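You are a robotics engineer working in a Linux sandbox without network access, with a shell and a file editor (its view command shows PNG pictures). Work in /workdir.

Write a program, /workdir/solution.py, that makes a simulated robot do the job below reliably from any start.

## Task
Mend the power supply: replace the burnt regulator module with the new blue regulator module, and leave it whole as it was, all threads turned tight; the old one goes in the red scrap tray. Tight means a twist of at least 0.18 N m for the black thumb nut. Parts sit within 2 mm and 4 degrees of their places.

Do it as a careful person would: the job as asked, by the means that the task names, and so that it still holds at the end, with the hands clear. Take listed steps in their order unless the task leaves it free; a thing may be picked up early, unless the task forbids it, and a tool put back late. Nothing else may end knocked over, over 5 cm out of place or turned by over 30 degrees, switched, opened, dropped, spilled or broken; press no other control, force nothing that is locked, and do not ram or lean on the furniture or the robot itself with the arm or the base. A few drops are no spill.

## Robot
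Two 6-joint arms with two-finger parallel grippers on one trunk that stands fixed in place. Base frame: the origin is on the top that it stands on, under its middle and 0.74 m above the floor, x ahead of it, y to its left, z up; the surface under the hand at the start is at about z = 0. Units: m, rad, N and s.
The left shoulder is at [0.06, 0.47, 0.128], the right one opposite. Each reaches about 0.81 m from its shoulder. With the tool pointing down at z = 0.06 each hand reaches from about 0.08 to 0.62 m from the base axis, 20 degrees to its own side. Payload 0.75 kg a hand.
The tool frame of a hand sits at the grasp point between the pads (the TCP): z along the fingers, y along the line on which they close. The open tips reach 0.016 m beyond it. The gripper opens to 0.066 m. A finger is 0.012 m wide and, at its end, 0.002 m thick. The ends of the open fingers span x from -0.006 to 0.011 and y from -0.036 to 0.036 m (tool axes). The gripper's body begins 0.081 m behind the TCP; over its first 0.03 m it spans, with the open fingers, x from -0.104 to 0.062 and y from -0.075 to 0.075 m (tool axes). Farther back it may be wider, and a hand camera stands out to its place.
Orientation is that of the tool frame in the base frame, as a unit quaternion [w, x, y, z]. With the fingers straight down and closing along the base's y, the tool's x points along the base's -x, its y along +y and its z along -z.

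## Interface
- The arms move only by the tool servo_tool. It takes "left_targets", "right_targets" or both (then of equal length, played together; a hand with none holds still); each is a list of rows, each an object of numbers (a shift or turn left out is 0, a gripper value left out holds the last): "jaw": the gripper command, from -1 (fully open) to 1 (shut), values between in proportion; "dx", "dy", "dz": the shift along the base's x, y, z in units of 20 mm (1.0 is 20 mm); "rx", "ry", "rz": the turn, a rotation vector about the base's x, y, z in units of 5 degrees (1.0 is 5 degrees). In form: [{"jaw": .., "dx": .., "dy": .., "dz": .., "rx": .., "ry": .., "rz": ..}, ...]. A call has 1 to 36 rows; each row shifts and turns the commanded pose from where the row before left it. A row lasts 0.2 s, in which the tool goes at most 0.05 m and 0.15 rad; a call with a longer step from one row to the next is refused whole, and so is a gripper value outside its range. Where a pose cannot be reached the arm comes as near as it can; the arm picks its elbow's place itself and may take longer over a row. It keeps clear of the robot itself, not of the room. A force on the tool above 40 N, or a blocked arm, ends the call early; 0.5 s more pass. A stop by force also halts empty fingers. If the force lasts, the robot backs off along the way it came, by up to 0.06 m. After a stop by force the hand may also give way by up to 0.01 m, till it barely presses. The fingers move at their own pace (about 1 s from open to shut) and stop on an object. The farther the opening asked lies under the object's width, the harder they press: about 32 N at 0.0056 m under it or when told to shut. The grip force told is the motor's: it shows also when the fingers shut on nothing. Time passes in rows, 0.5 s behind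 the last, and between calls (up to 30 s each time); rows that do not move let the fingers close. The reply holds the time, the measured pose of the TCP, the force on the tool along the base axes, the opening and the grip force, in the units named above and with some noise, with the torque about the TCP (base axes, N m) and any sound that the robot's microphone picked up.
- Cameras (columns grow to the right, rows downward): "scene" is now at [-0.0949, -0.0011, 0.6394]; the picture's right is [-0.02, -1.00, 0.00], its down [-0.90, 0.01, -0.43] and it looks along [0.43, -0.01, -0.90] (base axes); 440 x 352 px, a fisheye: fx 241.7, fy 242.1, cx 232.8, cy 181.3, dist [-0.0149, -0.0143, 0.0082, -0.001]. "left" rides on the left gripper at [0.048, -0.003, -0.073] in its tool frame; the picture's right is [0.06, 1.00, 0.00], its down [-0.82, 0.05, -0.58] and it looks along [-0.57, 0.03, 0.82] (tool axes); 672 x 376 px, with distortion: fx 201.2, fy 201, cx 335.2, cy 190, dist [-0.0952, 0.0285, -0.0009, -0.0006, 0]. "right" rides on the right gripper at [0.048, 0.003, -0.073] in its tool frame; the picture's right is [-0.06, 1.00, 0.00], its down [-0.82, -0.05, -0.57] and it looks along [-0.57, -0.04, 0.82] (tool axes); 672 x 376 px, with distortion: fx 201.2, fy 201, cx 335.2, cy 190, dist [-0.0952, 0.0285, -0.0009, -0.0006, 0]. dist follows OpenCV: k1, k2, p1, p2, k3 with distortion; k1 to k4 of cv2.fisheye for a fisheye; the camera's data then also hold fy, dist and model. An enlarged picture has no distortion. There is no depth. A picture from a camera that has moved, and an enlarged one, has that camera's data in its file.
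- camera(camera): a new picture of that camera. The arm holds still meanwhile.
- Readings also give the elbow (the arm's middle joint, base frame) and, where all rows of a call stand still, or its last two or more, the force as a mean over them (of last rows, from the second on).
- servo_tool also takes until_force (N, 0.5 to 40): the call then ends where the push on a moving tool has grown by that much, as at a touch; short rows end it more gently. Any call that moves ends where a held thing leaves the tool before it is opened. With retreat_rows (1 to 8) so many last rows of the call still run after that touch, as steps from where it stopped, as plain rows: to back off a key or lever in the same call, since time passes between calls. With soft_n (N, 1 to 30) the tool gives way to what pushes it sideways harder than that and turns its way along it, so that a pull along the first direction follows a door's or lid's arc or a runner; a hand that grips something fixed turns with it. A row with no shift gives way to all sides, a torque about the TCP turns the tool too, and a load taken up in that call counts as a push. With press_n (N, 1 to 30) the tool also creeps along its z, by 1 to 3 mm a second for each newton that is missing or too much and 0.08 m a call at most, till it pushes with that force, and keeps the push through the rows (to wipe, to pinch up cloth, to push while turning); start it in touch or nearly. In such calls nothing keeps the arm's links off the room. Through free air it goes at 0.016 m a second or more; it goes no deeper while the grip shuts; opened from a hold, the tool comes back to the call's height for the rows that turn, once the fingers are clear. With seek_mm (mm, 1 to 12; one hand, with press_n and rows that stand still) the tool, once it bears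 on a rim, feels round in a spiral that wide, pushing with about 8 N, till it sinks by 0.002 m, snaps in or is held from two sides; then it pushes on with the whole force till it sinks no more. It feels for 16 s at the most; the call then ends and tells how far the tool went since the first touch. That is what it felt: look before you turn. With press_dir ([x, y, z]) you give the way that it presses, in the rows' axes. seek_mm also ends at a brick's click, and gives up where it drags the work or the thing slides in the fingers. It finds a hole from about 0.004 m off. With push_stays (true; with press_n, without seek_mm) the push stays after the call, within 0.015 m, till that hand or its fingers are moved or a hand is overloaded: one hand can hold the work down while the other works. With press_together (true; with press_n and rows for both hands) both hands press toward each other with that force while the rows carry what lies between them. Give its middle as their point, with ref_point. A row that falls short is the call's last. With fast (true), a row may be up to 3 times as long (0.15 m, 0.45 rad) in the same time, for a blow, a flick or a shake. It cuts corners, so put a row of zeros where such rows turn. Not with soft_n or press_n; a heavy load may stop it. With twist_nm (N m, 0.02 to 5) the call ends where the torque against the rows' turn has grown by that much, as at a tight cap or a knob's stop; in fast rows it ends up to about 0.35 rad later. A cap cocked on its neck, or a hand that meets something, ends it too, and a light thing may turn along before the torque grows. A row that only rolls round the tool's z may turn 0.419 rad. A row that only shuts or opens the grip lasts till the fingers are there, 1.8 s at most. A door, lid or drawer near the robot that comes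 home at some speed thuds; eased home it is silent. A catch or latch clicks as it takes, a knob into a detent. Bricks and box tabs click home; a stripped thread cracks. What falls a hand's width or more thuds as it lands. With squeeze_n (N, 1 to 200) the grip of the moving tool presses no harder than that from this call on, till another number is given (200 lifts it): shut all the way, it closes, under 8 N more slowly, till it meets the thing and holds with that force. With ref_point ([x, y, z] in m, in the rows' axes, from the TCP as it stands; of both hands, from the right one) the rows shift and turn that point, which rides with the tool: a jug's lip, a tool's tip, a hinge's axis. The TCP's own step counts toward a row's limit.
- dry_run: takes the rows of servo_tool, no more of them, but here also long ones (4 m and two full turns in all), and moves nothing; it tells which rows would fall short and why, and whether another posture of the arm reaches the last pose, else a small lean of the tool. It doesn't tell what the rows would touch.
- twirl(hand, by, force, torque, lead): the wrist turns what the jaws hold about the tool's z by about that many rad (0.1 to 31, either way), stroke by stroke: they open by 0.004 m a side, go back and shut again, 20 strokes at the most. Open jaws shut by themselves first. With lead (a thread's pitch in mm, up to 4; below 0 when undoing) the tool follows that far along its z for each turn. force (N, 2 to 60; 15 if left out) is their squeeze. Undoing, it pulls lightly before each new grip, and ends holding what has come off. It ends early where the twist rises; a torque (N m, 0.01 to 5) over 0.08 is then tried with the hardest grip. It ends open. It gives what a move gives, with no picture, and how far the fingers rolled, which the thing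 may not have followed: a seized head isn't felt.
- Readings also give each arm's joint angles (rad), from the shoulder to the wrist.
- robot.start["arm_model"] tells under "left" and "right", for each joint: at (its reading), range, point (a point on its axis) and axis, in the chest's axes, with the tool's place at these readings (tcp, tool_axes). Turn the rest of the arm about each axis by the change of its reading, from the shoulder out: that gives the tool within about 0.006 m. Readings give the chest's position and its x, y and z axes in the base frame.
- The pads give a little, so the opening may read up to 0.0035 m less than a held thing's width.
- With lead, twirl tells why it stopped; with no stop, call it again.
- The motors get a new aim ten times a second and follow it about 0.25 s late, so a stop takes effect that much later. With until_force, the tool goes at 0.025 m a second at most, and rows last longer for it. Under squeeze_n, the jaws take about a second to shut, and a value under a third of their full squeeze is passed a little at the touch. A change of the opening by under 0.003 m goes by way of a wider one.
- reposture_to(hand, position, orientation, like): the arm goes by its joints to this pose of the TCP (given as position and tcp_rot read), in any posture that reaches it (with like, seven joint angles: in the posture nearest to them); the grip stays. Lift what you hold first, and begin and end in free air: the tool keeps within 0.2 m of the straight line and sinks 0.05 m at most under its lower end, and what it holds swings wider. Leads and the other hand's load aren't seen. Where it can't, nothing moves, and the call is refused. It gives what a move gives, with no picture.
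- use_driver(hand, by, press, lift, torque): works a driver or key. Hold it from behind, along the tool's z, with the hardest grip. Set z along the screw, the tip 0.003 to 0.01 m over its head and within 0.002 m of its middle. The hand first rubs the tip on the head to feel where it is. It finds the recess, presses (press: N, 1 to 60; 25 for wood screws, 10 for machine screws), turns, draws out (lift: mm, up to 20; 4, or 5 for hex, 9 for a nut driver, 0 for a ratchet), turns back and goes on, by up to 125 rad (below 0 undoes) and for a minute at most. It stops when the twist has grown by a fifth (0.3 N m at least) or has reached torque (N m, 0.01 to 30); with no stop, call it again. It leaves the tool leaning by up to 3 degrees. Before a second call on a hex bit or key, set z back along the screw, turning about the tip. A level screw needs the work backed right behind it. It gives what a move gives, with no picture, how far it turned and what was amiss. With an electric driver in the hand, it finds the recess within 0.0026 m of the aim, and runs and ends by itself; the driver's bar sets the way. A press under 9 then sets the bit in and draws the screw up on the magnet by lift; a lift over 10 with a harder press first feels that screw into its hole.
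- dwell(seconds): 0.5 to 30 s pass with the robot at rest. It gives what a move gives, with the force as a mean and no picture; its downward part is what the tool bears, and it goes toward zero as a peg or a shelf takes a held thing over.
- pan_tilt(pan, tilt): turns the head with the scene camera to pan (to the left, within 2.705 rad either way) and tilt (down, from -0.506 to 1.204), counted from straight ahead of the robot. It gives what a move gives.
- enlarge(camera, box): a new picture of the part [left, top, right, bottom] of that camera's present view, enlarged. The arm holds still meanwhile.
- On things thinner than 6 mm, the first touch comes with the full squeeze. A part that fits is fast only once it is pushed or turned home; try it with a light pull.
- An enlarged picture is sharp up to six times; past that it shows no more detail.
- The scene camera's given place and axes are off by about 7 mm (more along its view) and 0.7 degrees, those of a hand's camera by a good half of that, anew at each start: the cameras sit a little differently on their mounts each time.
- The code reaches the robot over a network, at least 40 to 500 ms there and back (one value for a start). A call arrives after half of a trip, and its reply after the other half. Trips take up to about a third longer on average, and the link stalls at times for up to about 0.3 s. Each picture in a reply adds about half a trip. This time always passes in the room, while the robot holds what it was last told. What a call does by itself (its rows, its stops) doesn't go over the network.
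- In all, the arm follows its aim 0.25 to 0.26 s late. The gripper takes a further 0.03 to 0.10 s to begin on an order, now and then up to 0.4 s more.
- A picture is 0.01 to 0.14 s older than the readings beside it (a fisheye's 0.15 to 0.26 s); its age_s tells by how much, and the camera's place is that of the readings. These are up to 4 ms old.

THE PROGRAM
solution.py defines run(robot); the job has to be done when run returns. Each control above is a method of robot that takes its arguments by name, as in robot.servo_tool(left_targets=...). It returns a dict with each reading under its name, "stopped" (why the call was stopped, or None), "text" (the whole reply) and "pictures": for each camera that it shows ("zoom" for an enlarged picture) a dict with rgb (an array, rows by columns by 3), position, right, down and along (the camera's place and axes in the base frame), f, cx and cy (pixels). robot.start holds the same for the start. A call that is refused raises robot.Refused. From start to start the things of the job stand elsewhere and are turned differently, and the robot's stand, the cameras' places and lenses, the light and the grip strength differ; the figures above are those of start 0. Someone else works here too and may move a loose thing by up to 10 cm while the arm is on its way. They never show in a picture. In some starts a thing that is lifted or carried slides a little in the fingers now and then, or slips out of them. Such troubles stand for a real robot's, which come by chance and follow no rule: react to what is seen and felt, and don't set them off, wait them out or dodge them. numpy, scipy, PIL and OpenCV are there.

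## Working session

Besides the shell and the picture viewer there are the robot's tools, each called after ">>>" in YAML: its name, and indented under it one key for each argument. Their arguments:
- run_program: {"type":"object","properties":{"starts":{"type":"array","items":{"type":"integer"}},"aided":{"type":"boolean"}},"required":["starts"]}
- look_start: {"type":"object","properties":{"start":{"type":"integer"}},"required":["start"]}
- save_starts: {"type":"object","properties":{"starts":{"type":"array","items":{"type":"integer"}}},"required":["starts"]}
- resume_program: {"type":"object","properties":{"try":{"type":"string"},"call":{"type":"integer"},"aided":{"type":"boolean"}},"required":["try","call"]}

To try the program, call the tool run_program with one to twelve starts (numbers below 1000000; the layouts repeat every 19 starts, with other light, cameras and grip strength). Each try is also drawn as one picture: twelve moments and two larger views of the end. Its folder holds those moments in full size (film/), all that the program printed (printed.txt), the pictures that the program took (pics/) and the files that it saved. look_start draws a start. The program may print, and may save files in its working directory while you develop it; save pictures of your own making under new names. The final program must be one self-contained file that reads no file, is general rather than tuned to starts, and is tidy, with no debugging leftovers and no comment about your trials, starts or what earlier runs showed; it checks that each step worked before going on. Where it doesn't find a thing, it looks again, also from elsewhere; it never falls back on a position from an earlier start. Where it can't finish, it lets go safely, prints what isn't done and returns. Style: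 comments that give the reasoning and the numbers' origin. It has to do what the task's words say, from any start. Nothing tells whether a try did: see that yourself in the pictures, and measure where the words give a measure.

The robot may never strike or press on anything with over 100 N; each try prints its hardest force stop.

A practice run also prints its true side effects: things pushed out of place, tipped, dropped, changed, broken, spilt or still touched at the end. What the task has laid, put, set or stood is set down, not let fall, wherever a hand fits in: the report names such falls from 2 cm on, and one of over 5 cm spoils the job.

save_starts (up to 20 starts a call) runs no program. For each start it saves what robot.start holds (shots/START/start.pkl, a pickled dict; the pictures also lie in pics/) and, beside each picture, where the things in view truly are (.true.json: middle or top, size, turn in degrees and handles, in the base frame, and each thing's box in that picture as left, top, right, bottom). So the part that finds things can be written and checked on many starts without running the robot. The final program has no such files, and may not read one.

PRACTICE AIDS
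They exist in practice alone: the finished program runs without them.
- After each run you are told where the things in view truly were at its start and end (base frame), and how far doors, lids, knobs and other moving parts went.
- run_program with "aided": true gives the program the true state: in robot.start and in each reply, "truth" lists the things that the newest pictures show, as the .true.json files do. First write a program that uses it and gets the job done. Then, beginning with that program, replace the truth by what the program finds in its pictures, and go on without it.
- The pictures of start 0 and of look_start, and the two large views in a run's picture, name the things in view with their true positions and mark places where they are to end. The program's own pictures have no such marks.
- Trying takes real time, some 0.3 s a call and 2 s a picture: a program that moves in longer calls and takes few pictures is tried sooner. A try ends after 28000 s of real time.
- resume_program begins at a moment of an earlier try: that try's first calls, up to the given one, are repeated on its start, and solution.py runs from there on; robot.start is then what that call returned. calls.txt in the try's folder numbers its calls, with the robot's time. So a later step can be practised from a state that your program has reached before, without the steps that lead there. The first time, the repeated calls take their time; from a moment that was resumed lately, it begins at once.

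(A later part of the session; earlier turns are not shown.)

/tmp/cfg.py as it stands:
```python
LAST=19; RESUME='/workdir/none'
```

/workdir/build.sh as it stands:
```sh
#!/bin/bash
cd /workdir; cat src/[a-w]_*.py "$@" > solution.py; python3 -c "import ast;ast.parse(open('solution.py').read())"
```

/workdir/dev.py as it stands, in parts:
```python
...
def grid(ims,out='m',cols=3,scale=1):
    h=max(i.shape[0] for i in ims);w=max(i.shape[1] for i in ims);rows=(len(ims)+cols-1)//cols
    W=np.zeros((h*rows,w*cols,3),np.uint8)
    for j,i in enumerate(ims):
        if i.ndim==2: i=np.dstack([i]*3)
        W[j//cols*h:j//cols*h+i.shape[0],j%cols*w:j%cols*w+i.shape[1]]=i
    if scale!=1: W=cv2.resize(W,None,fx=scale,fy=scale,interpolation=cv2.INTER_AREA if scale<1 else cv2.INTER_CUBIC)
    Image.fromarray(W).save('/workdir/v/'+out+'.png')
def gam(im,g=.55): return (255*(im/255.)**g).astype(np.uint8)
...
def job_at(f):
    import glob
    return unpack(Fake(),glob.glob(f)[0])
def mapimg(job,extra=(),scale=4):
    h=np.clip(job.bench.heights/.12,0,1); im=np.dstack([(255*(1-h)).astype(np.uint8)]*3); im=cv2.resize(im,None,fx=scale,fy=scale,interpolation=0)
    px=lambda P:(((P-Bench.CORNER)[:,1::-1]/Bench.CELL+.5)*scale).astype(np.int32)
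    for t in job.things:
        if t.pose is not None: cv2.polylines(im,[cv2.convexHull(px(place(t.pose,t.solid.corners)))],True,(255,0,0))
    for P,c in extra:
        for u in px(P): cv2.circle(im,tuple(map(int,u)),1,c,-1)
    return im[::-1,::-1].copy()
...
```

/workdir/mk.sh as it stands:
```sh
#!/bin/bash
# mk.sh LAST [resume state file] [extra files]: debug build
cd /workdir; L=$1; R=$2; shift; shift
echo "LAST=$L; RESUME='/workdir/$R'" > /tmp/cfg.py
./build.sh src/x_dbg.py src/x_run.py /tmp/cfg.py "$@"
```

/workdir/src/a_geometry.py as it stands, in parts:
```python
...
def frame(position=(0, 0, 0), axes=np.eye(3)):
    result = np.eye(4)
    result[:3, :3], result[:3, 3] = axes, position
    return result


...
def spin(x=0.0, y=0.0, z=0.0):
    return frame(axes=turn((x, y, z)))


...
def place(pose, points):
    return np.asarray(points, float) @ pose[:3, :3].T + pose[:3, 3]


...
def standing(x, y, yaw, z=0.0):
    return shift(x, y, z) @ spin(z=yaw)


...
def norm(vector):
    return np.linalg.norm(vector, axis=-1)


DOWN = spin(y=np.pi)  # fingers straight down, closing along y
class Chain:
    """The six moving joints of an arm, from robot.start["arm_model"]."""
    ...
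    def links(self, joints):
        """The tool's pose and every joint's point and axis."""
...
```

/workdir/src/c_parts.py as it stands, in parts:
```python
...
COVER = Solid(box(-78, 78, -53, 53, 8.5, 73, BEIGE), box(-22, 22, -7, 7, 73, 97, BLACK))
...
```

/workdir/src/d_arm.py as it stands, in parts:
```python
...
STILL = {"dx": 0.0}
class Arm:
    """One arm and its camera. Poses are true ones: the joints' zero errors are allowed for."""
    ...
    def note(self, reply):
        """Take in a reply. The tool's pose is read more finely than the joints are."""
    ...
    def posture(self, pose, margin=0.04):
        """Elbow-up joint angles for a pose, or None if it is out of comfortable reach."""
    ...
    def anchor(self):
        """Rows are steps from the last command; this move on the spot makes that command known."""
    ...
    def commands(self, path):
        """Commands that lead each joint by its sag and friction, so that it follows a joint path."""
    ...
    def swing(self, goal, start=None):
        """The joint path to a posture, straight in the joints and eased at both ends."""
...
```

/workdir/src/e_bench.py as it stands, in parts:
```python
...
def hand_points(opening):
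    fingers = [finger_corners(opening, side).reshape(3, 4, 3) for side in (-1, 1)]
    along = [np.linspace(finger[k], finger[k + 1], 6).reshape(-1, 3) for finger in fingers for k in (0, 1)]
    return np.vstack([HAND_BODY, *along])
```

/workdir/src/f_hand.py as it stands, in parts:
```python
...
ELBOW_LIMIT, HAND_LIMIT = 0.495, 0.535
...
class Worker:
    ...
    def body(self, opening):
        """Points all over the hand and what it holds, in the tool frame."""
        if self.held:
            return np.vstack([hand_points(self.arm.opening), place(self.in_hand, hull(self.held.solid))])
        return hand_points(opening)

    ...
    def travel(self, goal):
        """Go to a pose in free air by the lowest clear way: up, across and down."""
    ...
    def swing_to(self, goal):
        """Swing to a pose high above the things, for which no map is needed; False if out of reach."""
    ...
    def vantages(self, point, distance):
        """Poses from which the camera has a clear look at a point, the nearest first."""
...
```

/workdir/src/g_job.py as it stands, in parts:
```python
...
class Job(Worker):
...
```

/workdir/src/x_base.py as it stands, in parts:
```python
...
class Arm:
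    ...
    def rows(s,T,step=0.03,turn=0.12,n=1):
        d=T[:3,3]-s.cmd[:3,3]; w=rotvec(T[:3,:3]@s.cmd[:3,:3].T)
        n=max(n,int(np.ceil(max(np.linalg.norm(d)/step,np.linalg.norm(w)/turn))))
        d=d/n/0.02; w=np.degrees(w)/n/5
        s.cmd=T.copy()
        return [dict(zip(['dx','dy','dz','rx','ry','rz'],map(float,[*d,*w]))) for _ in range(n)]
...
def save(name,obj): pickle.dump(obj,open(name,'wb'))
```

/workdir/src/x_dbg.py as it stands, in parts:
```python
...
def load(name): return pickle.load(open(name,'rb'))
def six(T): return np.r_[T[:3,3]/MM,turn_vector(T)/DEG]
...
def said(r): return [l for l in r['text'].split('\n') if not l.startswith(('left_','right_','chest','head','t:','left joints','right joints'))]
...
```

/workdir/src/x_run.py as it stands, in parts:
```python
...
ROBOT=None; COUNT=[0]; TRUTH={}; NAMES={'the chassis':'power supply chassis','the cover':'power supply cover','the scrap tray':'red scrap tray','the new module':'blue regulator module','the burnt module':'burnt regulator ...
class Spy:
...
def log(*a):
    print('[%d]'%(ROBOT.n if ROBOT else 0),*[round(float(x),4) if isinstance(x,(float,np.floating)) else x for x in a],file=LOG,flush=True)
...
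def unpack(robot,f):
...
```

```bash
cd /workdir && ./L 041_start1 0 | grep -n "=====\|TROUBLE" | cut -c1-120;  ./L 041_start1 375 | grep -v "grasp\|trimmed\|travel" | cut -c1-130 | head -130
```

```text
1:[0] ===== 0 get ready 0 cpu 0.3872
23:[76] ===== 1 bring the supply within reach 135.7 cpu 16.7917
27:[79] ===== 2 turn the new module on its side 140.9 cpu 18.5162
81:[136] ===== 3 undo the first nut 242.8 cpu 24.1767
149:[225] ===== 4 undo the second nut 393.8 cpu 26.6635
198:[309] ===== 5 lift the cover off 538.1 cpu 28.2881
223:[343] ===== 6 put the burnt module in the scrap tray 594.5 cpu 29.9369
253:[380] ===== 7 plug the new module in 651.1 cpu 31.5855
263:[391] TROUBLE the new module is not where it was 5 [' line 1882, in plug_new_module', 'lution.py", line 1294, in tak
344:[533] ===== 8 put the cover on 914.9 cpu 49.6114
361:[552] TROUBLE the cover slipped out of the fingers 7 ['y", line 1926, in put_cover_on', 'tion.py", line 1214, in loc
522:[700] TROUBLE the cover sits badly in the fingers 3 ['y", line 1930, in put_cover_on', 'tion.py", line 1361, in inse
682:[805] TROUBLE the cover sits badly in the fingers 3 ['y", line 1930, in put_cover_on', 'tion.py", line 1361, in inse
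696:[816] TROUBLE the cover sits badly in the fingers 3 ['y", line 1930, in put_cover_on', 'tion.py", line 1361, in inse
874:[941] TROUBLE the cover sits badly in the fingers 3 ['y", line 1930, in put_cover_on', 'tion.py", line 1361, in inse
888:[952] TROUBLE the cover sits badly in the fingers 3 ['y", line 1930, in put_cover_on', 'tion.py", line 1361, in inse
[378] fit the scrap tray 305 0.79 0.87 [-0.65 -0.87 0.24 -0.09 -0.02 0.22]
[378] fit the scrap tray 295 0.74 0.87 [-0.63 -0.94 0.31 -0.1 -0.05 0.96]
[378] truth the scrap tray [395.56 271.03 14.63] off [-12.44 0.03 0.63] yaw -116.0
[380] in tray 677 [0.17 0.56 0.88] [np.float64(-23.6794682422452), np.float64(-16.220088626292466)]
[380] ===== 7 plug the new module in 651.1 cpu 31.5855
[383] fit the chassis 888 0.93 0.84 [-2.31 3.57 -0.01 -0.03 -0.01 1.21]
[383] truth the chassis [361.28 92.54 41.31] off [-12.72 -0.46 -0.69] yaw -26.0
[386] fit the new module 256 0.69 0.87 [ 0.87 -0.17 -0.08 -0.02 -0.06 -0.52]
[386] fit the new module 257 0.7 0.87 [ 0.45 0.3 -0.08 -0.01 -0.06 0.86]
[386] truth the new module [140.42 99.93 18.09] off [-11.58 0.93 0.09] yaw 41.0
[391] fit the new module 33 0.12 0.34 [-3.42 3.61 0.09 0.05 0.07 0.34]
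[391] TROUBLE the new module is not where it was 5 [' line 1882, in plug_new_module', 'lution.py", line 1294, in take', 'n.py", li
[395] fit the chassis 787 0.91 0.88 [ 0.47 0.39 0.05 -0.07 -0.02 -0. ]
[395] truth the chassis [361.73 92.98 41.35] off [-12.27 -0.02 -0.65] yaw -26.0
[398] fit the new module 0 0.0 -0.02 [0. 0. 0. 0. 0. 0.]
[398] fit the new module 2 0.01 0.16 [-0.06 -0.12 0. 0. -0. 2.23]
[401] fit the new module 0 0.0 0.04 [0. 0. 0. 0. 0. 0.]
[401] fit the new module 61 0.17 0.53 [ 0.63 0.91 0.01 0.02 -0. -4.35]
[437] survey 10
[437] candidate the new module 0.79 [ 97.3 155. 18.19]
[440] fit the new module 185 0.81 0.76 [ 1.43 1.42 -0.06 -0.02 -0.03 3. ]
[440] truth the new module [ 97.98 155.45 18.11] off [-12.02 0.45 0.11] yaw 41.0
[440] move 26 0.046 [ 0.01 0.01 -1. ] [ 0.01 -0.01 -1. ] [0.09 0.08 0.02]
[444] fit the new module 122 0.64 0.84 [ 0.1 -0.66 -0.03 0.12 -0.15 0.88]
[444] truth the new module [ 97.87 154.5 18.06] off [-12.13 -0.5 0.06] yaw 41.0
[450] at [-0.71 -0.02 -0.71 -0.28 0.31 -0.16]
[456] fit the new module 368 0.8 0.85 [ 1.08 0.39 -1.14 -1.14 0.26 -0.69]
[456] in hand the new module [-0.69 -0.34 -0.02 1.05 -0.72 0.87]
[456] truth the new module [102.93 100.56 40.66] off [-13.07 0.56 -2.34] yaw -38.0
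[461] down [-0.45 -0.06 -1.29 0.08 0.04 -0.05] [-0.6 -1.1 3.2]
[461] truth the new module [100. 100. 18.19] off [-13. 1. -0.81] yaw -33.0
[467] fit the new module 116 0.75 0.84 [ 0.42 0.3 0.02 -0. -0.03 0.5 ]
[467] fit the new module 116 0.75 0.84 [-0.05 0.49 0.02 0. -0.03 -0.74]
[467] truth the new module [100.23 100.38 18.21] off [-12.77 1.38 0.21] yaw -35.0
[472] fit the new module 163 0.6 0.76 [-0.91 2.04 -0.14 -0.07 0.16 -3.57]
[472] truth the new module [100.66 101.82 18.02] off [-12.34 2.82 0.02] yaw -35.0
[481] at [ 0.42 0.68 -0.78 -0.09 0.19 0.01]
[486] fit the new module 189 0.9 0.76 [-1.32 -1.81 0.7 -1.72 1.06 -0.42]
[486] in hand the new module [-2.09 -0.28 2.18 -0.01 -2.37 0.35]
[486] truth the new module [101.31 99.17 41.58] off [-12.69 0.17 -0.42] yaw -33.0
[489] fit the new module 182 0.82 0.51 [ 2.06 -1.05 -0.71 -1.27 -2.45 0.73]
[489] in hand the new module [-2.68 -0.15 3.22 0.35 0.38 -0.33]
[489] truth the new module [391.27 88.39 75.3 ] off [-12.73 0.39 -0.7 ] yaw -25.0
[491] fit the chassis 259 0.78 0.62 [ 0.46 -0.95 -0.01 -0.13 -0.08 -0.02]
[491] truth the chassis [362.13 92.12 41.35] off [-11.87 -0.88 -0.65] yaw -26.0
[494] fit the new module 179 0.83 0.53 [ 0.86 -0.6 -0.13 -0.72 -1.11 0.11]
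[494] in hand the new module [-2.86 -0.09 3.54 0.28 1.69 -0.53]
[494] truth the new module [390.32 85.27 54.32] off [-12.68 0.27 -0.68] yaw -26.0
[496] fit the chassis 319 0.84 0.6 [ 0.14 0.48 0.09 -0.07 -0.06 0.06]
[496] truth the chassis [362.23 92.65 41.43] off [-11.77 -0.35 -0.57] yaw -26.0
[499] fit the new module 182 0.85 0.55 [-0.06 -0.11 0.17 -0.16 0.06 0.02]
[499] in hand the new module [-2.79 -0.09 3.4 0.16 1.71 -0.65]
[499] truth the new module [389.45 84.54 53.57] off [-12.55 0.54 -0.43] yaw -26.0
[505] hover [-0.03 -0.12 14.52 -0.03 -0.23 0.12]
[506] plug -6 [-0.3 -1.33 7.99 -0.33 0.03 -0.25] [ 1.4 -1.9 3. ]
[507] plug -3 [ 0.53 -1.91 7.06 -0.49 -0.36 -0.36] [-0.3 0. 6.5]
[508] plug 0 [ 1.07 -2.1 7.01 -0.51 -0.65 -0.46] [-0.2 -0.5 10.1]
[509] plug 3 [ 1.94 -2.11 6.88 -0.96 -0.69 -0.22] [-0.9 1.1 9.7]
[510] plug 6 [ 3.21 -2.61 6.69 -1.22 -1.05 -0.37] [ 0.9 0.7 13. ]
[511] plug 9 [ 3.59 -3.01 6.54 -1.37 -1.36 -0.52] [-2.7 3.3 14.9]
[515] fit the new module 181 0.84 0.57 [-0.18 -0.01 0.01 0. 0.24 -0.01]
[515] in hand the new module [-2.77 -0.08 3.38 0.06 1.49 -0.7 ]
[515] truth the new module [388.38 82.23 56.37] off [-12.62 -0.77 -0.63] yaw -26.0
[516] hover [ 0.14 0.18 14.29 -0.18 -0.21 0.11]
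[517] plug -6 [-0.81 -0.06 6.99 -0.03 -0.11 0.15] [ 0.6 -0.9 3.8]
[518] plug -3 [-0.92 -0.25 6.32 0.02 -0.25 -0.05] [-2.3 1.8 7.9]
[519] plug 0 [-0.58 -0.45 6.04 -0.08 -0.52 -0.29] [-4.4 2.6 11.5]
[520] plug 3 [ 0.44 -0.78 5.95 -0.4 -0.59 -0.52] [-4.4 3.9 12.3]
[521] plug 6 [ 1.16 -0.85 3.47 -0.64 -0.73 -0.19] [-3.8 2.5 11.2]
[522] plug 9 [ 1.96 -1.15 2.59 -0.78 -0.87 -0.23] [-2.2 2.6 11.9]
[523] plug 12 [ 2.74 -1.64 1.61 -0.97 -1.29 -0.23] [-1.6 2.9 13.6]
[524] plug 15 [ 3.39 -1.97 0.04 -1.23 -1.26 -0.57] [-2.7 2.7 15.6]
[525] plug 18 [ 3.75 -2.15 -0.07 -1.28 -1.52 -0.54] [-5.7 7.8 19.6]
[526] plug 21 [ 3.83 -2.36 -0.27 -1.36 -1.67 -0.79] [-6.4 8.1 22.3]
[527] truth the new module [388.83 85.75 40.76] off [-14.17 1.75 -2.24] yaw -27.0
[531] fit the chassis 366 0.81 0.78 [-0.09 -0.36 0.15 -0.04 0.03 -0.09]
[531] truth the chassis [362.16 92.32 41.59] off [-11.84 -0.68 -0.41] yaw -26.0
[533] fit the new module 190 0.72 0.7 [ 0.04 -1.09 -0.35 0.22 0.07 -0.03]
[533] fit the new module 159 0.6 0.71 [-0.64 -0.76 -3.26 0.08 0.07 -0.19]
[533] seated [ 0.5 -0.97 -0.35 0.17 0.15 -0.03]
[533] ===== 8 put the cover on 914.9 cpu 49.6114
[537] fit the chassis 829 0.92 0.8 [-0.6 0.55 -0.03 0.12 -0.03 0.2 ]
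[537] truth the chassis [361.54 92.79 41.56] off [-12.46 -0.21 -0.44] yaw -26.0
[540] fit cover (312, 312, [-0.18, -0.31, 0.04, 0.08, 0.17, -0.01]))
[540] truth the cover [380.86 438.77 45.66] off [-13.14 -0.23 1.66] yaw -27.0
[544] fit cover (197, 197, [-0.52, 0.45, -0.87, -0.06, 0.17, 0.01]))
[544] truth the cover [380.5 439.27 44.78] off [-13.5 0.27 0.78] yaw -27.0
[546] at [-0.81 0.47 0.08 0.11 -0.16 -0.1 ]
[551] fit cover (161, 161, [-0.1 , -0.32, 0.43, 0.07, -0.25, -0.02]))
[551] in hand the cover [-0.72 -0.15 -0.35 -0.23 -0.05 0.02]
[551] truth the cover [380.25 438.95 83.27] off [-12.75 -0.05 1.27] yaw -27.0
[552] !! servo_tool [] stopped in row 13 (left hand): the held thing left the tool; the commanded pose is now the measured one
[557] fit the chassis 730 0.9 0.81 [ 0.14 -0.15 -0.02 0.07 -0.01 -0.11]
[557] truth the chassis [361.67 92.59 41.54] off [-12.33 -0.41 -0.46] yaw -26.0
[593] survey 10
[593] candidate the cover 0.5 [547.02 139.08 44.25]
[596] fit cover None
[596] fit cover None
[599] fit cover None
[599] fit cover None
[599] candidate the cover 0.42 [378.41 396.54 44.25]
[602] fit cover (312, 312, [ 0.53, -4.11, 1.27, 0.07, -0.2 , 5.7 ]))
[602] truth the cover [378.75 392.35 45.52] off [-12.25 0.35 1.52] yaw -19.0
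[606] fit cover (198, 198, [-1.15, -0.08, -0.45, -0.4 , 0.48, -0.02]))
[606] truth the cover [378.04 392.64 45.06] off [-12.96 0.64 1.06] yaw -19.0
[610] at [-0.12 0.38 -0.03 -0.12 0.17 -0.15]
[615] fit cover (162, 162, [ 0.12, 1.12, 0.14, 0.21, -0.16, 0.02]))
[615] in hand the cover [-0.13 -0.24 -1.21 -0.15 -0.14 0.2 ]
[615] truth the cover [377.23 394.18 81.44] off [-12.77 0.18 0.44] yaw -19.0
[618] fit the chassis 908 0.8 0.78 [ 3.03 -0.84 0.07 0.02 -0.02 -0.06]
[618] fit the chassis 935 0.82 0.78 [ 0.54 -0.65 0.06 0.02 -0.02 0.76]
[618] truth the chassis [364.77 91.93 41.81] off [-9.23 -1.07 -0.19] yaw -26.0
[621] fit cover (161, 161, [ 0.3 , -0.12, 0.11, -0.08, -0.22, 0.08]))
[621] in hand the cover [-0.06 -0.26 -1.34 -0.17 -0.38 0.12]
[621] truth the cover [363.7 91.75 143.53] off [-13.3 -0.25 -0.47] yaw -25.0
[624] fit cover (162, 162, [-0.2 , 0.01, -0.09, -0. , 0.14, 0.01]))
[624] in hand the cover [-0.09 -0.24 -1.24 -0.11 -0.25 0.12]
[624] truth the cover [365.09 91.77 76.15] off [-12.91 -0.23 -0.85] yaw -26.0
[628] hover [-0.23 -0.1 20.18 -0.03 0.01 -0.05]
[629] down [ 1.37 -1.42 13.26 -1.03 -0.84 -0.07] [-0.8 -0.5 20.2]
[630] down [ 1.67 -1.72 13.23 -1.46 -1.22 -0.07] [-0.3 0.1 22.5]
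[631] down [ 1.76 -2.14 13. -1.98 -1.46 -0.07] [-1.2 1.6 24. ]
[635] fit cover (163, 163, [-2.46, 2.76, 0.49, 1.78, 1.59, 0.18]))
[635] fit cover (163, 163, [-2.46, 2.76, 0.49, 1.78, 1.59, 0.18]))
[635] fit cover (163, 163, [-18.55, 10.35, -1.49, 6.87, 12.43, 0.25]))
[635] fit cover (163, 163, [13.66, -4.85, -1.28, -3.32, -9.25, 0.11]))
[635] fit cover (163, 163, [-2.46, 2.78, 6.49, 1.78, 1.59, 0.18]))
[635] fit cover (163, 163, [-16.83, 9.46, 4.57, 6.22, 11.12, 0.24]))
[635] fit cover (163, 163, [13.65, -4.83, 4.72, -3.32, -9.24, 0.11]))
[635] fit cover (163, 163, [-6.98, 4.9 , 0.49, 1.78, 1.59, 0.18]))
```

```bash
cd /workdir && ./L 041_start1 635 | grep -v "grasp\|trimmed\|travel\|fit cover" | cut -c1-130 | head -75;  ./L 041_start3 189 | grep -v "truth\|grasp\|trimmed\|fit the new" | cut -c1-150 | head -40
```

```text
[635] in hand the cover [-0.41 -0.35 -1.53 -1.03 1.95 -0.07]
[635] truth the cover [365.34 92.79 76.35] off [-12.66 0.79 -0.65] yaw -26.0
[649] hover [ 0.02 -0.09 17.78 -0.04 -0.25 0.01]
[650] down [ 1.91 -1.75 13.39 -1.41 -1.14 0.09] [ 0.6 0.1 18.5]
[651] down [ 2.31 -2.27 13.28 -1.81 -1.4 0.2 ] [-0.9 2.7 19.8]
[652] down [ 2.72 -2.97 13.38 -2.11 -1.7 0.17] [-0.8 1.8 19.8]
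[656] in hand the cover [-0.88 -0.27 -1.32 -0.93 4.77 0.05]
[656] truth the cover [365.05 91.29 77.36] off [-12.95 0.29 -0.64] yaw -26.0
[659] hover [-0.08 0.21 17.27 0.38 -0.02 -0.09]
[660] down [ 1.53 -0.06 13.02 -1.14 -1.1 -0.15] [ 0.6 -1.1 19.3]
[661] down [ 1.75 -0.87 12.91 -1.55 -1.38 0.07] [-1.5 0.4 19.6]
[662] down [ 1.84 -0.9 12.91 -1.93 -1.52 0.05] [-0.6 0.2 20.7]
[666] in hand the cover [-1.21 -0.27 -1.49 -0.57 7.11 0.1 ]
[666] truth the cover [363.74 94.16 80. ] off [-13.26 1.16 -1. ] yaw -26.0
[680] hover [-0.01 0.2 19.04 -0.1 -0.27 -0.02]
[681] down [ 1.78 -0.82 13.12 -1.41 -1.54 -0.1 ] [-1.2 0.3 19.2]
[682] down [ 2.17 -0.96 12.98 -1.93 -1.78 -0.26] [-1.2 0.4 19.6]
[683] down [ 2.48 -1.18 13.07 -2.34 -2.05 -0.16] [-3.1 3.8 15. ]
[687] in hand the cover [-1.66 -0.28 -1.6 -0.82 10.04 0.01]
[687] truth the cover [363.33 94.32 75.51] off [-12.67 0.32 -0.49] yaw -26.0
[693] hover [-0.17 0.16 17.41 0.27 0.23 0.18]
[694] down [ 1.98 -1.08 13.26 -1.47 -1.43 0.06] [ 1.5 -0.7 19.1]
[695] down [ 2.85 -1.77 13.27 -1.67 -1.87 0.18] [-1.9 2.4 15.9]
[696] down [ 3.34 -2.3 13.17 -2.06 -2.03 0.13] [-1.5 1.6 18.7]
[700] in hand the cover [-2.16 -0.35 -1.49 -0.96 12.9 0.07]
[700] truth the cover [365.27 92.28 78.86] off [-12.73 0.28 -0.14] yaw -26.0
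[700] TROUBLE the cover sits badly in the fingers 3 ['y", line 1930, in put_cover_on', 'tion.py", line 1361, in insert']
[702] in hand the cover [-2.12 -0.36 -1.48 -0.94 12.87 0.06]
[702] truth the cover [365.19 91.77 78.61] off [-12.81 -0.23 -0.39] yaw -26.0
[705] in hand the cover [-2.07 -0.35 -1.4 -1. 12.88 0.03]
[705] truth the cover [120.24 100.78 69.8 ] off [-12.76 0.78 -2.2 ] yaw -86.0
[707] down [-0.27 -0.87 -1.32 -0.09 -0. -0.28] [-0.6 -2.4 5.2]
[707] truth the cover [120. 100. 44.25] off [-13. 2. -0.75] yaw -86.0
[713] fit the chassis 740 0.92 0.82 [-2.79 0.51 -0.02 0.11 -0.03 -0.06]
[713] truth the chassis [361.96 92.35 41.79] off [-13.04 0.35 -0.21] yaw -26.0
[716] truth the cover [120.54 98.8 42.77] off [-12.46 0.8 -1.23] yaw -86.0
[720] truth the cover [120.22 98.94 42.81] off [-12.78 0.94 -1.19] yaw -86.0
[726] at [ 0.11 0.16 0.66 -0.19 -0.12 0.02]
[731] in hand the cover [-0.16 -0.24 0.64 -0.06 0.29 -0. ]
[731] truth the cover [120.63 99.39 79.07] off [-12.37 0.39 -1.93] yaw -86.0
[734] fit the chassis 289 0.34 0.8 [ 0.59 0.59 -0.01 -0.08 -0.04 -0.38]
[734] fit the chassis 721 0.85 0.84 [-0.78 0.47 0.01 0.15 -0.11 0.64]
[734] truth the chassis [363.68 95.29 41.76] off [-11.32 3.29 -0.24] yaw -26.0
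[737] in hand the cover [-0.12 -0.34 0.43 -0.12 0.15 0.02]
[737] truth the cover [365.67 96.91 142.58] off [-13.33 -0.09 -0.42] yaw -26.0
[740] in hand the cover [-0.24 -0.13 0.6 0.13 0.4 0.01]
[740] truth the cover [364.79 95.2 74.12] off [-13.21 0.2 -0.88] yaw -26.0
[746] hover [-0.23 0.13 18.86 0.14 0.25 -0.05]
[747] down [ 1.27 -1.08 13.11 -0.99 -0.68 -0.06] [-2.1 1. 20.3]
[748] down [ 1.99 -1.79 13.01 -1.58 -1.26 0.05] [-0.8 0.8 22.4]
[749] down [ 2.49 -2.29 12.96 -1.74 -1.47 0.05] [-2.6 1.1 23.2]
[753] in hand the cover [-0.44 -0.11 0.39 0.17 2.57 0.1 ]
[753] truth the cover [363.38 96.54 75.13] off [-13.62 0.54 -0.87] yaw -26.0
[761] hover [ 0.15 0.06 17.12 0.26 0.02 -0.1 ]
[762] down [ 1.69 -1.26 13.37 -1.17 -1.22 -0.28] [ 1.8 -0.5 20.5]
[763] down [ 2.08 -1.48 13.24 -1.69 -1.46 -0.18] [ 1.6 -0.9 20.4]
[764] down [ 2.18 -1.59 13.16 -1.96 -1.63 -0.19] [-0.1 1. 22.3]
[768] in hand the cover [-0.82 -0.2 0.29 0.14 5.05 0.01]
[768] truth the cover [362.52 95.72 79.04] off [-13.48 0.72 -0.96] yaw -26.0
[776] hover [-0.1 0.18 16.15 0.12 0.12 -0.02]
[777] down [ 1.05 -0.85 13.39 -1.42 -1.08 -0.1 ] [ 0.8 -0.9 19.2]
[778] down [ 1.57 -1.36 13.25 -1.85 -1.47 -0.13] [-3.8 3.8 14.8]
[779] down [ 2.37 -1.79 13.04 -2.26 -1.73 -0.14] [-2.8 2.8 20.7]
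[783] in hand the cover [-1.21 -0.07 0.32 0.49 7.89 0.04]
[783] truth the cover [362.38 96.53 76.23] off [-13.62 0.53 -0.77] yaw -26.0
[786] hover [-0.17 -0. 17.9 0.45 0.3 0.13]
[787] down [ 1.53 -0.82 13.33 -1.12 -1.04 0.49] [-0.3 -0.1 19.2]
[788] down [ 2.23 -1.56 13.15 -1.78 -1.37 0.31] [-1.5 1.6 20.5]
[789] down [ 2.43 -1.68 13.05 -2.17 -1.53 0.26] [-0.7 0.4 21.1]
[793] in hand the cover [-1.52 -0.2 0.28 0.03 10.27 -0.19]
[793] truth the cover [362.49 96.59 78.17] off [-13.51 0.59 -0.83] yaw -25.0
[798] hover [-0.08 -0.23 17.3 -0.04 0.29 -0.1 ]
[799] down [ 2.96 -2.26 13.09 -1.65 -1.27 -0.1 ] [-0.9 -2. 20.3]
[800] down [ 4.16 -3.35 12.9 -2.13 -2.01 -0.23] [ 0.3 -0.1 23.7]
[801] down [ 4.49 -3.75 12.81 -2.43 -2.31 -0.27] [ 0.1 0.7 22. ]
[189] in hand the new module [-2. 0.05 -2.53 -0.42 -2.06 -0.34]
[195] down [-0.49 -0.03 -0.8 -0.46 -0.11 0.22] [1.6 0.3 2.5]
[197] travel 2 6 7
[201] move 38 0.046 [ 0.49 0.37 -0.79] [-0.1 -0.69 -0.72] [0.2 0.24 0.02]
[202] travel 2 29 2
[211] at [ 0.15 -0.57 -0.19 0.16 0.04 -0.44]
[214] travel 10 44 6
[218] in hand the new module [ 0.63 -0.26 2.31 -0.93 0.1 0.29]
[222] down [ 0.42 -0.43 -0.25 -0.19 -0.43 -0.05] [-0.4 -0.5 7.8]
[224] travel 16 46 -2
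[229] ===== 3 undo the first nut 360.1 cpu 29.1469
[229] travel 16 34 -5
[233] fit cover None
[233] fit cover None
[233] travel 16 45 -3
[237] fit cover None
[237] fit cover None
[237] travel 16 28 -25
[237] TROUBLE no clear way for the hand 7 ['on.py", line 2010, in <lambda>', 'on.py", line 1781, in undo_nut', '", line 1733, in reach_for_nut', 'tion
[237] travel 16 28 -25
[237] TROUBLE no clear way for the hand 7 ['on.py", line 2010, in <lambda>', 'on.py", line 1781, in undo_nut', '", line 1733, in reach_for_nut', 'tion
[237] travel 16 28 -25
[237] TROUBLE no clear way for the hand 7 ['on.py", line 2010, in <lambda>', 'on.py", line 1781, in undo_nut', '", line 1733, in reach_for_nut', 'tion
[237] travel 16 28 -25
[237] TROUBLE no clear way for the hand 7 ['on.py", line 2010, in <lambda>', 'on.py", line 1781, in undo_nut', '", line 1733, in reach_for_nut', 'tion
[237] travel 16 28 -25
[237] TROUBLE no clear way for the hand 7 ['on.py", line 2010, in <lambda>', 'on.py", line 1781, in undo_nut', '", line 1733, in reach_for_nut', 'tion
[237] travel 16 28 -25
[237] TROUBLE no clear way for the hand 7 ['on.py", line 2010, in <lambda>', 'on.py", line 1781, in undo_nut', '", line 1733, in reach_for_nut', 'tion
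[237] Traceback (most recent call last):
 File "solution.py", line 2138, in run
 if not job.perform(step): raise Trouble('gave up')
 ^^^^^^^^^^^^^^^^^^^^^^^^
<run_path>.Trouble: gave up
```

```bash
cd /workdir && cat > t32.py <<'E'
from dev import *
ims=[]
for n in (233,237): ims.append(gam(np.array(Image.open('runs/041_start3/f%04d_0.jpg'%n)),.7))
job=job_at('runs/041_start3/state03.pkl'); print(job.arm.joints,six(job.arm.pose))
ims.append(mapimg(job,[(place(job.arm.pose,job.body(.05)),(0,200,0))],3)[:380])
import glob
d=load(sorted(glob.glob('runs/041_start4/survey*.pkl'))[0]); job.bench.heights=d['heights']
for t in job.things: t.pose=None
ims.append(mapimg(job,[],3)[:380])
grid(ims,cols=2)
E
python3 t32.py; grep -a "^\[22[4-9]\]\|^\[23[0-3]\]" runs/041_start3/log.txt | cut -c1-150
```

```text
[ 0.27 -0.44  2.79  0.97  0.96  1.04] [ 175.16  297.88   67.96   93.55 -108.53   36.58]
[224] travel 16 46 -2
[229]   fit the new module 298 0.79 0.78 [ 0.6  -0.76 -0.01 -0.01 -0.05 -1.27]
[229]   fit the new module 297 0.79 0.78 [-0.19 -0.31 -0.01 -0.01 -0.05 -0.16]
[229]    truth the new module [180.57 239.76  18.16] off [ 0.57 -2.24  0.16] yaw 82.0
[229] ===== 3 undo the first nut 360.1 cpu 29.1469
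[229] travel 16 34 -5
[233]   fit cover None
[233]   fit cover None
[233] travel 16 45 -3
```

View /workdir/v/m.png

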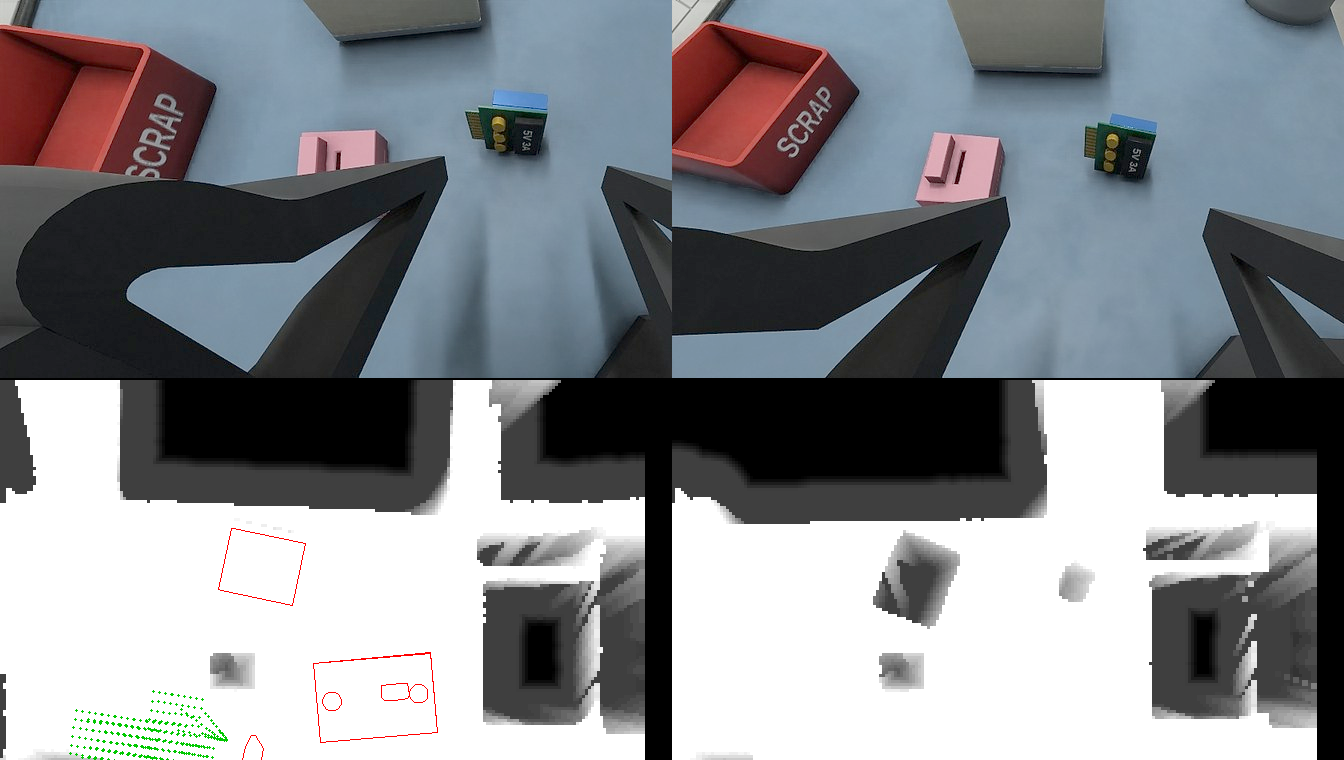

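```bash
cd /workdir && cat > src/x_e30.py <<'E'
def run(robot):
    global ROBOT,LOG
    LOG=open('log.txt','w'); ROBOT=robot=Spy(robot); job=unpack(robot,RESUME); arm=job.arm
    log(arm.joints,arm.command,arm.bias,arm.chain.low,arm.chain.high,arm.chain.links(arm.joints)[1])
    def play(rows,**o):
        for k in range(0,len(rows),6):
            r=arm.note(robot.servo_tool(left_targets=rows[k:k+6],**o)); log(arm.joints,r['left_joint angles'],said(r),arm.force)
    def follow(path,**o):
        for q in path[::6]: log('plan',q)
        play(arm.rows(arm.commands(path))+[STILL])
    arm.follow=follow
    job.travel(job.vantages(place(job.cover.pose,COVER.middle),.12+1.3*job.cover.radius)[0])
E
./mk.sh 19 runs/041_start3/state03.pkl src/x_e30.py
```

```text
(no output)
```

>>> resume_program:
  try: "041_start3"
  call: 229
  aided: true

```text
start 3: the program ran to its end; ended at 371 s after 7 calls; force stops 0; side effects: none; picture: runs/042_start3/film.png
truly, at the start (base frame, m): power supply chassis middle [0.254, 0.08, 0.042], turned -64.0 degrees; power supply cover middle [0.254, 0.08, 0.053], turned -64.0 degrees; blue regulator module middle [0.407, 0.017, 0.01], turned -5.0 degrees; black thumb nut middle [0.229, 0.132, 0.079], turned -64.0 degrees; black thumb nut middle [0.279, 0.027, 0.079], turned -64.0 degrees; red scrap tray top [0.427, 0.232, 0.004], turned 79.0 degrees; serial card middle [0.298, -0.127, 0.044], turned -90.0 degrees; video card middle [0.266, -0.127, 0.044], turned -90.0 degrees; processor card middle [0.33, -0.127, 0.044], turned -90.0 degrees; memory card middle [0.234, -0.127, 0.044], turned -90.0 degrees; sound card middle [0.362, -0.127, 0.044], turned -90.0 degrees; program card middle [0.394,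 -0.127, 0.044], turned -90.0 degrees; pink card holder middle [0.315, -0.127, 0.018], turned -90.0 degrees; spacer sleeve middle [0.452, -0.078, 0.046], turned 90.0 degrees; spacer sleeve middle [0.452, -0.124, 0.046], turned 90.0 degrees; green blade fuse middle [0.452, -0.172, 0.024], turned -90.0 degrees
truly, at the end (base frame, m): power supply chassis middle [0.255, 0.08, 0.042], turned -84.0 degrees; power supply cover middle [0.255, 0.08, 0.053], turned -84.0 degrees; blue regulator module middle [0.18, 0.242, 0.018], turned 82.0 degrees; black thumb nut middle [0.248, 0.137, 0.079], turned -84.0 degrees; black thumb nut middle [0.261, 0.022, 0.079], turned -84.0 degrees; red scrap tray top [0.427, 0.232, 0.004], turned 79.0 degrees; memory card middle [0.234, -0.127, 0.044], turned -90.0 degrees; video card middle [0.266, -0.127, 0.044], turned -90.0 degrees; serial card middle [0.298, -0.127, 0.044], turned -90.0 degrees; processor card middle [0.33, -0.127, 0.044], turned -90.0 degrees; holding bar middle [0.34, -0.423, 0.018], turned -90.0 degrees; sound card middle [0.362, -0.127, 0.044], turned -90.0 degrees; pink bar rest middle [0.34, -0.423, 0.007], turned -90.0 degrees; pink card holder middle [0.315, -0.127, 0.018], turned -90.0 degrees; program card middle [0.394, -0.127, 0.044], turned -90.0 degrees; spacer sleeve middle [0.452, -0.078, 0.046], turned 90.0 degrees
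```

```bash
cd /workdir && cat runs/042*/log.txt | cut -c1-330
```

```text
[229] [ 0.27 -0.44  2.79  0.97  0.96  1.04] [ 1.1  -0.23  2.26 -0.03  1.13  1.6 ] [ 0.58  0.15 -0.37 -0.68  0.11  0.39] [-3.05 -1.82  0.03 -3.05 -1.83 -3.05] [3.05 1.22 3.11 3.05 2.2  3.05] [[ 0.06  0.47  0.08]
 [ 0.06  0.47  0.13]
 [-0.01  0.49  0.43]
 [ 0.13  0.45  0.28]
 [ 0.2   0.43  0.21]
 [ 0.18  0.36  0.14]]
[229] travel 16 34 -4
[229] plan [ 0.23 -0.52  2.78  0.91  1.04  1.1 ]
[229] plan [ 0.14 -0.68  2.67  0.75  1.3   1.17]
[229] plan [ 0.33 -0.49  2.38  0.54  1.37  0.85]
[229] plan [ 0.58 -0.26  2.    0.29  1.45  0.45]
[229] plan [ 0.78 -0.06  1.69  0.07  1.52  0.11]
[229] plan [ 1.01  0.12  1.41 -0.    1.61 -0.01]
[230] [ 0.25 -0.44  2.79  0.97  0.97  1.04] [0.251, -0.44, 0.0, 2.787, 0.946, 0.986, 1.042] ["left hand out of reach, approached as far as the arm can: row 1 (row 1: the arm would meet the robot's body; short by 0.015 m and 0.105 rad)"] [ 2.  -2.3  0.8]
[231] [ 0.43 -0.28  2.5   0.76  1.06  1.07] [0.428, -0.283, 0.0, 2.503, 0.737, 1.084, 1.075] [] [-3.8  1.3 -1.2]
[232] [ 0.73 -0.    1.9   0.42  1.37  1.07] [0.733, -0.003, 0.0, 1.899, 0.394, 1.393, 1.079] [] [-4.5  3.8 -2.4]
[233] [1.05 0.35 1.21 0.11 1.78 0.97] [1.047, 0.342, 0.0, 1.21, 0.077, 1.801, 0.974] [] [-5.   8.2 -4.5]
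[234] [ 1.24  0.7   0.53 -0.14  2.17  0.78] [1.241, 0.696, 0.0, 0.529, -0.164, 2.187, 0.789] [] [-3.7 13.8 -7.5]
[235] [ 1.24  0.7   0.52 -0.14  2.17  0.78] [1.241, 0.698, 0.0, 0.524, -0.164, 2.19, 0.787] ['left hand out of reach, approached as far as the arm can: row 1 (row 1: joint 5 at its end (1 is at the shoulder); short by 0.021 m and 0.035 rad)'] [-4.8 13.4 -5.4]
[236] [ 1.24  0.7   0.52 -0.14  2.17  0.78] [1.241, 0.698, 0.0, 0.524, -0.164, 2.19, 0.787] [] [-2.9 12.2 -6.2]
```

```bash
cd /workdir && cat > src/x_e31.py <<'E'
def run(robot):
    global ROBOT,LOG
    LOG=open('log.txt','w'); ROBOT=robot=Spy(robot); job=Job(robot); arm=job.arm
    right = Arm(robot, "right"); right.anchor(); right.follow(right.swing(right.posture(standing(0.28, -0.42, 0, 0.27) @ DOWN)))
    arm.anchor(); job.swing_to(job.middle); rng=np.random.default_rng(0); out=[]
    while len(out)<500:
        r=rng.uniform(.13,.5) if len(out)%2 else rng.uniform(.13,.3); a=rng.uniform(-1.75,.1); p=job.shoulder+(r*np.cos(a),r*np.sin(a),0); p[2]=rng.uniform(.015,.2)
        b=rng.uniform(0,6.3); T=frame(p)@spin(*rng.uniform(0,1)*np.array([np.cos(b),np.sin(b),0]))@spin(z=rng.uniform(-3.2,3.2))@DOWN
        q=arm.posture(T)
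        if q is None: continue
        P=place(T,hand_points(.05))
        if P[:,2].min()<0 or P[:,1].max()>HAND_LIMIT or arm.chain.links(q)[1][2,1]>ELBOW_LIMIT: continue
        c=arm.command; rows=arm.rows(arm.swing(q)[1::2]+[q]); arm.command=c
        if len(rows)>36: continue
        t=robot.dry_run(left_targets=rows)['text']; out.append((q,len(rows),t))
    save('dry.pkl',dict(out=out,chain=arm.chain.__dict__))
E
./mk.sh 19 none src/x_e31.py
```

```text
(no output)
```

>>> run_program:
  starts: [3]
  aided: true

```text
start 3: the program ran to its end; ended at 98 s after 505 calls; force stops 0; side effects: none; picture: runs/043_start3/film.png
truly, at the start (base frame, m): power supply chassis middle [0.254, 0.08, 0.042], turned -64.0 degrees; power supply cover middle [0.254, 0.08, 0.053], turned -64.0 degrees; blue regulator module middle [0.407, 0.017, 0.01], turned -5.0 degrees; black thumb nut middle [0.229, 0.132, 0.079], turned -64.0 degrees; black thumb nut middle [0.279, 0.027, 0.079], turned -64.0 degrees; red scrap tray top [0.427, 0.232, 0.004], turned 79.0 degrees; serial card middle [0.298, -0.127, 0.044], turned -90.0 degrees; video card middle [0.266, -0.127, 0.044], turned -90.0 degrees; processor card middle [0.33, -0.127, 0.044], turned -90.0 degrees; memory card middle [0.234, -0.127, 0.044], turned -90.0 degrees; sound card middle [0.362, -0.127, 0.044], turned -90.0 degrees; program card middle [0.394, -0.127, 0.044], turned -90.0 degrees; pink card holder middle [0.315, -0.127, 0.018], turned -90.0 degrees; spacer sleeve middle [0.452, -0.078, 0.046], turned 90.0 degrees; spacer sleeve middle [0.452, -0.124, 0.046], turned 90.0 degrees; green blade fuse middle [0.452, -0.172, 0.024], turned -90.0 degrees
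truly, at the end (base frame, m): power supply chassis middle [0.254, 0.08, 0.042], turned -64.0 degrees; power supply cover middle [0.254, 0.08, 0.053], turned -64.0 degrees; blue regulator module middle [0.407, 0.017, 0.01], turned -5.0 degrees; black thumb nut middle [0.229, 0.132, 0.079], turned -64.0 degrees; black thumb nut middle [0.279, 0.027, 0.079], turned -64.0 degrees; red scrap tray top [0.427, 0.232, 0.004], turned 79.0 degrees; pink module holder middle [0.285, 0.265, 0.011], turned -90.0 degrees; red scrap tray middle [0.427, 0.232, 0.014], turned -101.0 degrees; holding bar middle [0.34, -0.423, 0.018], turned -90.0 degrees; pink bar rest middle [0.34, -0.423, 0.007], turned -90.0 degrees; power supply leaflet middle [0.6, 0.206, 0.133], turned -92.0 degrees; spacer sleeve middle [0.452, -0.078, 0.046], turned 90.0 degrees; serial card middle [0.298, -0.127, 0.044], turned -90.0 degrees; video card middle [0.266, -0.127, 0.044], turned -90.0 degrees; processor card middle [0.33, -0.127, 0.044], turned -90.0 degrees; memory card middle [0.234, -0.127, 0.044], turned -90.0 degrees
```

```bash
cd /workdir && cat > t33.py <<'E'
from dev import *
import collections,re
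d=load(glob.glob('runs/043*/dry.pkl')[0]); ch=Chain.__new__(Chain); ch.__dict__.update(d['chain'])
print(collections.Counter(re.sub(r'[-\d.]+','#',t)[:110] for q,n,t in d['out']).most_common(6))
H=hand_points(.05); rows=[]
for q,n,t in d['out']:
    T,L,_=ch.links(q); P=place(T,H)
    up=min(norm(P-s).min() for s in np.linspace(L[1],L[2],15)); base=min(norm(P-s).min() for s in np.linspace((.06,.47,0),L[1],8)); mast=norm(P[:,:2]).min()
    rows.append(('short' in t and 'would meet' in t,q[2],up,base,mast,q[3],q[4],q[5],n,t))
for r in sorted(rows,key=lambda r:-r[1]):
    if r[0]: print(np.array(r[1:9]),re.sub(r'\s+',' ',r[9])[:110])
ok=np.array([r[1:5] for r in rows if not r[0]]); print(len(ok),ok.max(0),np.sort(ok,0)[:6],np.sort(ok[:,0])[-30:])
E
python3 t33.py | cut -c1-200 | head -90
```

```text
[('every row is in reach', 486), ("left hand would fall short: row #, # (row #: the arm would meet the robot's body; short by # m and # rad; no c", 6), ("left hand would fall short: row # (row #: the 
[ 2.78  0.05  0.05  0.27 -0.72  1.33  2.2  18.  ] left hand would fall short: row 16, 17 (row 16: the arm would meet the robot's body; short by 0.011 m and 0.07
[ 2.77  0.08  0.07  0.28  1.2   0.86  1.64 28.  ] left hand would fall short: row 24, 25, 26, 27 (row 24: the arm would meet the robot's body; short by 0.006 m 
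[ 2.74  0.12  0.1   0.29 -1.06  1.09  0.41 13.  ] left hand would fall short: row 12 (row 12: the arm would meet the robot's body; short by 0.008 m and 0.035 ra
[ 2.72  0.03  0.03  0.32  0.65  1.39  2.44 31.  ] left hand would fall short: row 30, 31 (row 30: the arm would meet the robot's body; short by 0.005 m and 0.08
[ 2.69  0.06  0.06  0.4   0.11  1.1  -2.37 17.  ] left hand would fall short: row 16, 17 (row 16: the arm would meet the robot's body; short by 0.011 m and 0.05
[ 2.61  0.07  0.07  0.22 -0.59  1.4  -1.09 21.  ] left hand would fall short: row 17, 18, 19, 20 (row 17: the arm would meet the robot's body; short by 0.003 m 
[ 2.6   0.1   0.1   0.4   0.17  1.1  -0.91 10.  ] left hand would fall short: row 10 (row 10: the arm would meet the robot's body; short by 0.006 m and 0.0 rad;
[ 2.43  0.1   0.11  0.16 -0.03  1.37  2.53 20.  ] left hand would fall short: row 19, 20 (row 19: the arm would meet the robot's body; short by 0.003 m and 0.01
[ 2.42  0.11  0.12  0.19 -0.31  1.47 -1.83 24.  ] left hand would fall short: row 23, 24 (row 23: the arm would meet the robot's body; short by 0.004 m and 0.03
[ 2.03  0.24  0.29  0.02 -0.97  1.33  1.   12.  ] left hand would fall short: row 11, 12 (row 11: the arm would meet the robot's body; short by 0.01 m and 0.052
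[ 1.99  0.24  0.28  0.05 -0.    1.1  -0.59 14.  ] left hand would fall short: row 13 (row 13: the arm would meet the robot's body; short by 0.01 m and 0.052 rad
[ 1.83  0.23  0.28  0.02  0.13  1.54 -0.23 11.  ] left hand would fall short: row 10 (row 10: the arm would meet the robot's body; short by 0.036 m and 0.122 ra
[ 1.78  0.25  0.32  0.03 -0.9   1.44 -0.54 21.  ] left hand would fall short: row 14, 15, 16, 17, 18, 19, 20 (row 14: the arm would meet the robot's body; short
[ 1.29  0.23  0.38  0.   -0.42  1.69  2.12 15.  ] left hand would fall short: row 15 (row 15: the arm would meet the robot's body; short by 0.01 m and 0.035 rad
486 [2.83 0.26 0.45 0.63] [[0.78 0.07 0.07 0.  ]
 [0.89 0.07 0.07 0.  ]
 [0.96 0.08 0.08 0.  ]
 [0.96 0.08 0.08 0.01]
 [1.02 0.08 0.09 0.01]
 [1.06 0.09 0.09 0.02]] [2.53 2.54 2.54 2.54 2.55 2.55 2.55 2.55 2.56 2.56 2.57 2.57 2.58 2.58 2.59 2.59 2.6  2.6  2.61 2.62 2.62 2.64 2.65 2.65 2.67 2.68 2.7  2.79 2.82 2.83]
```

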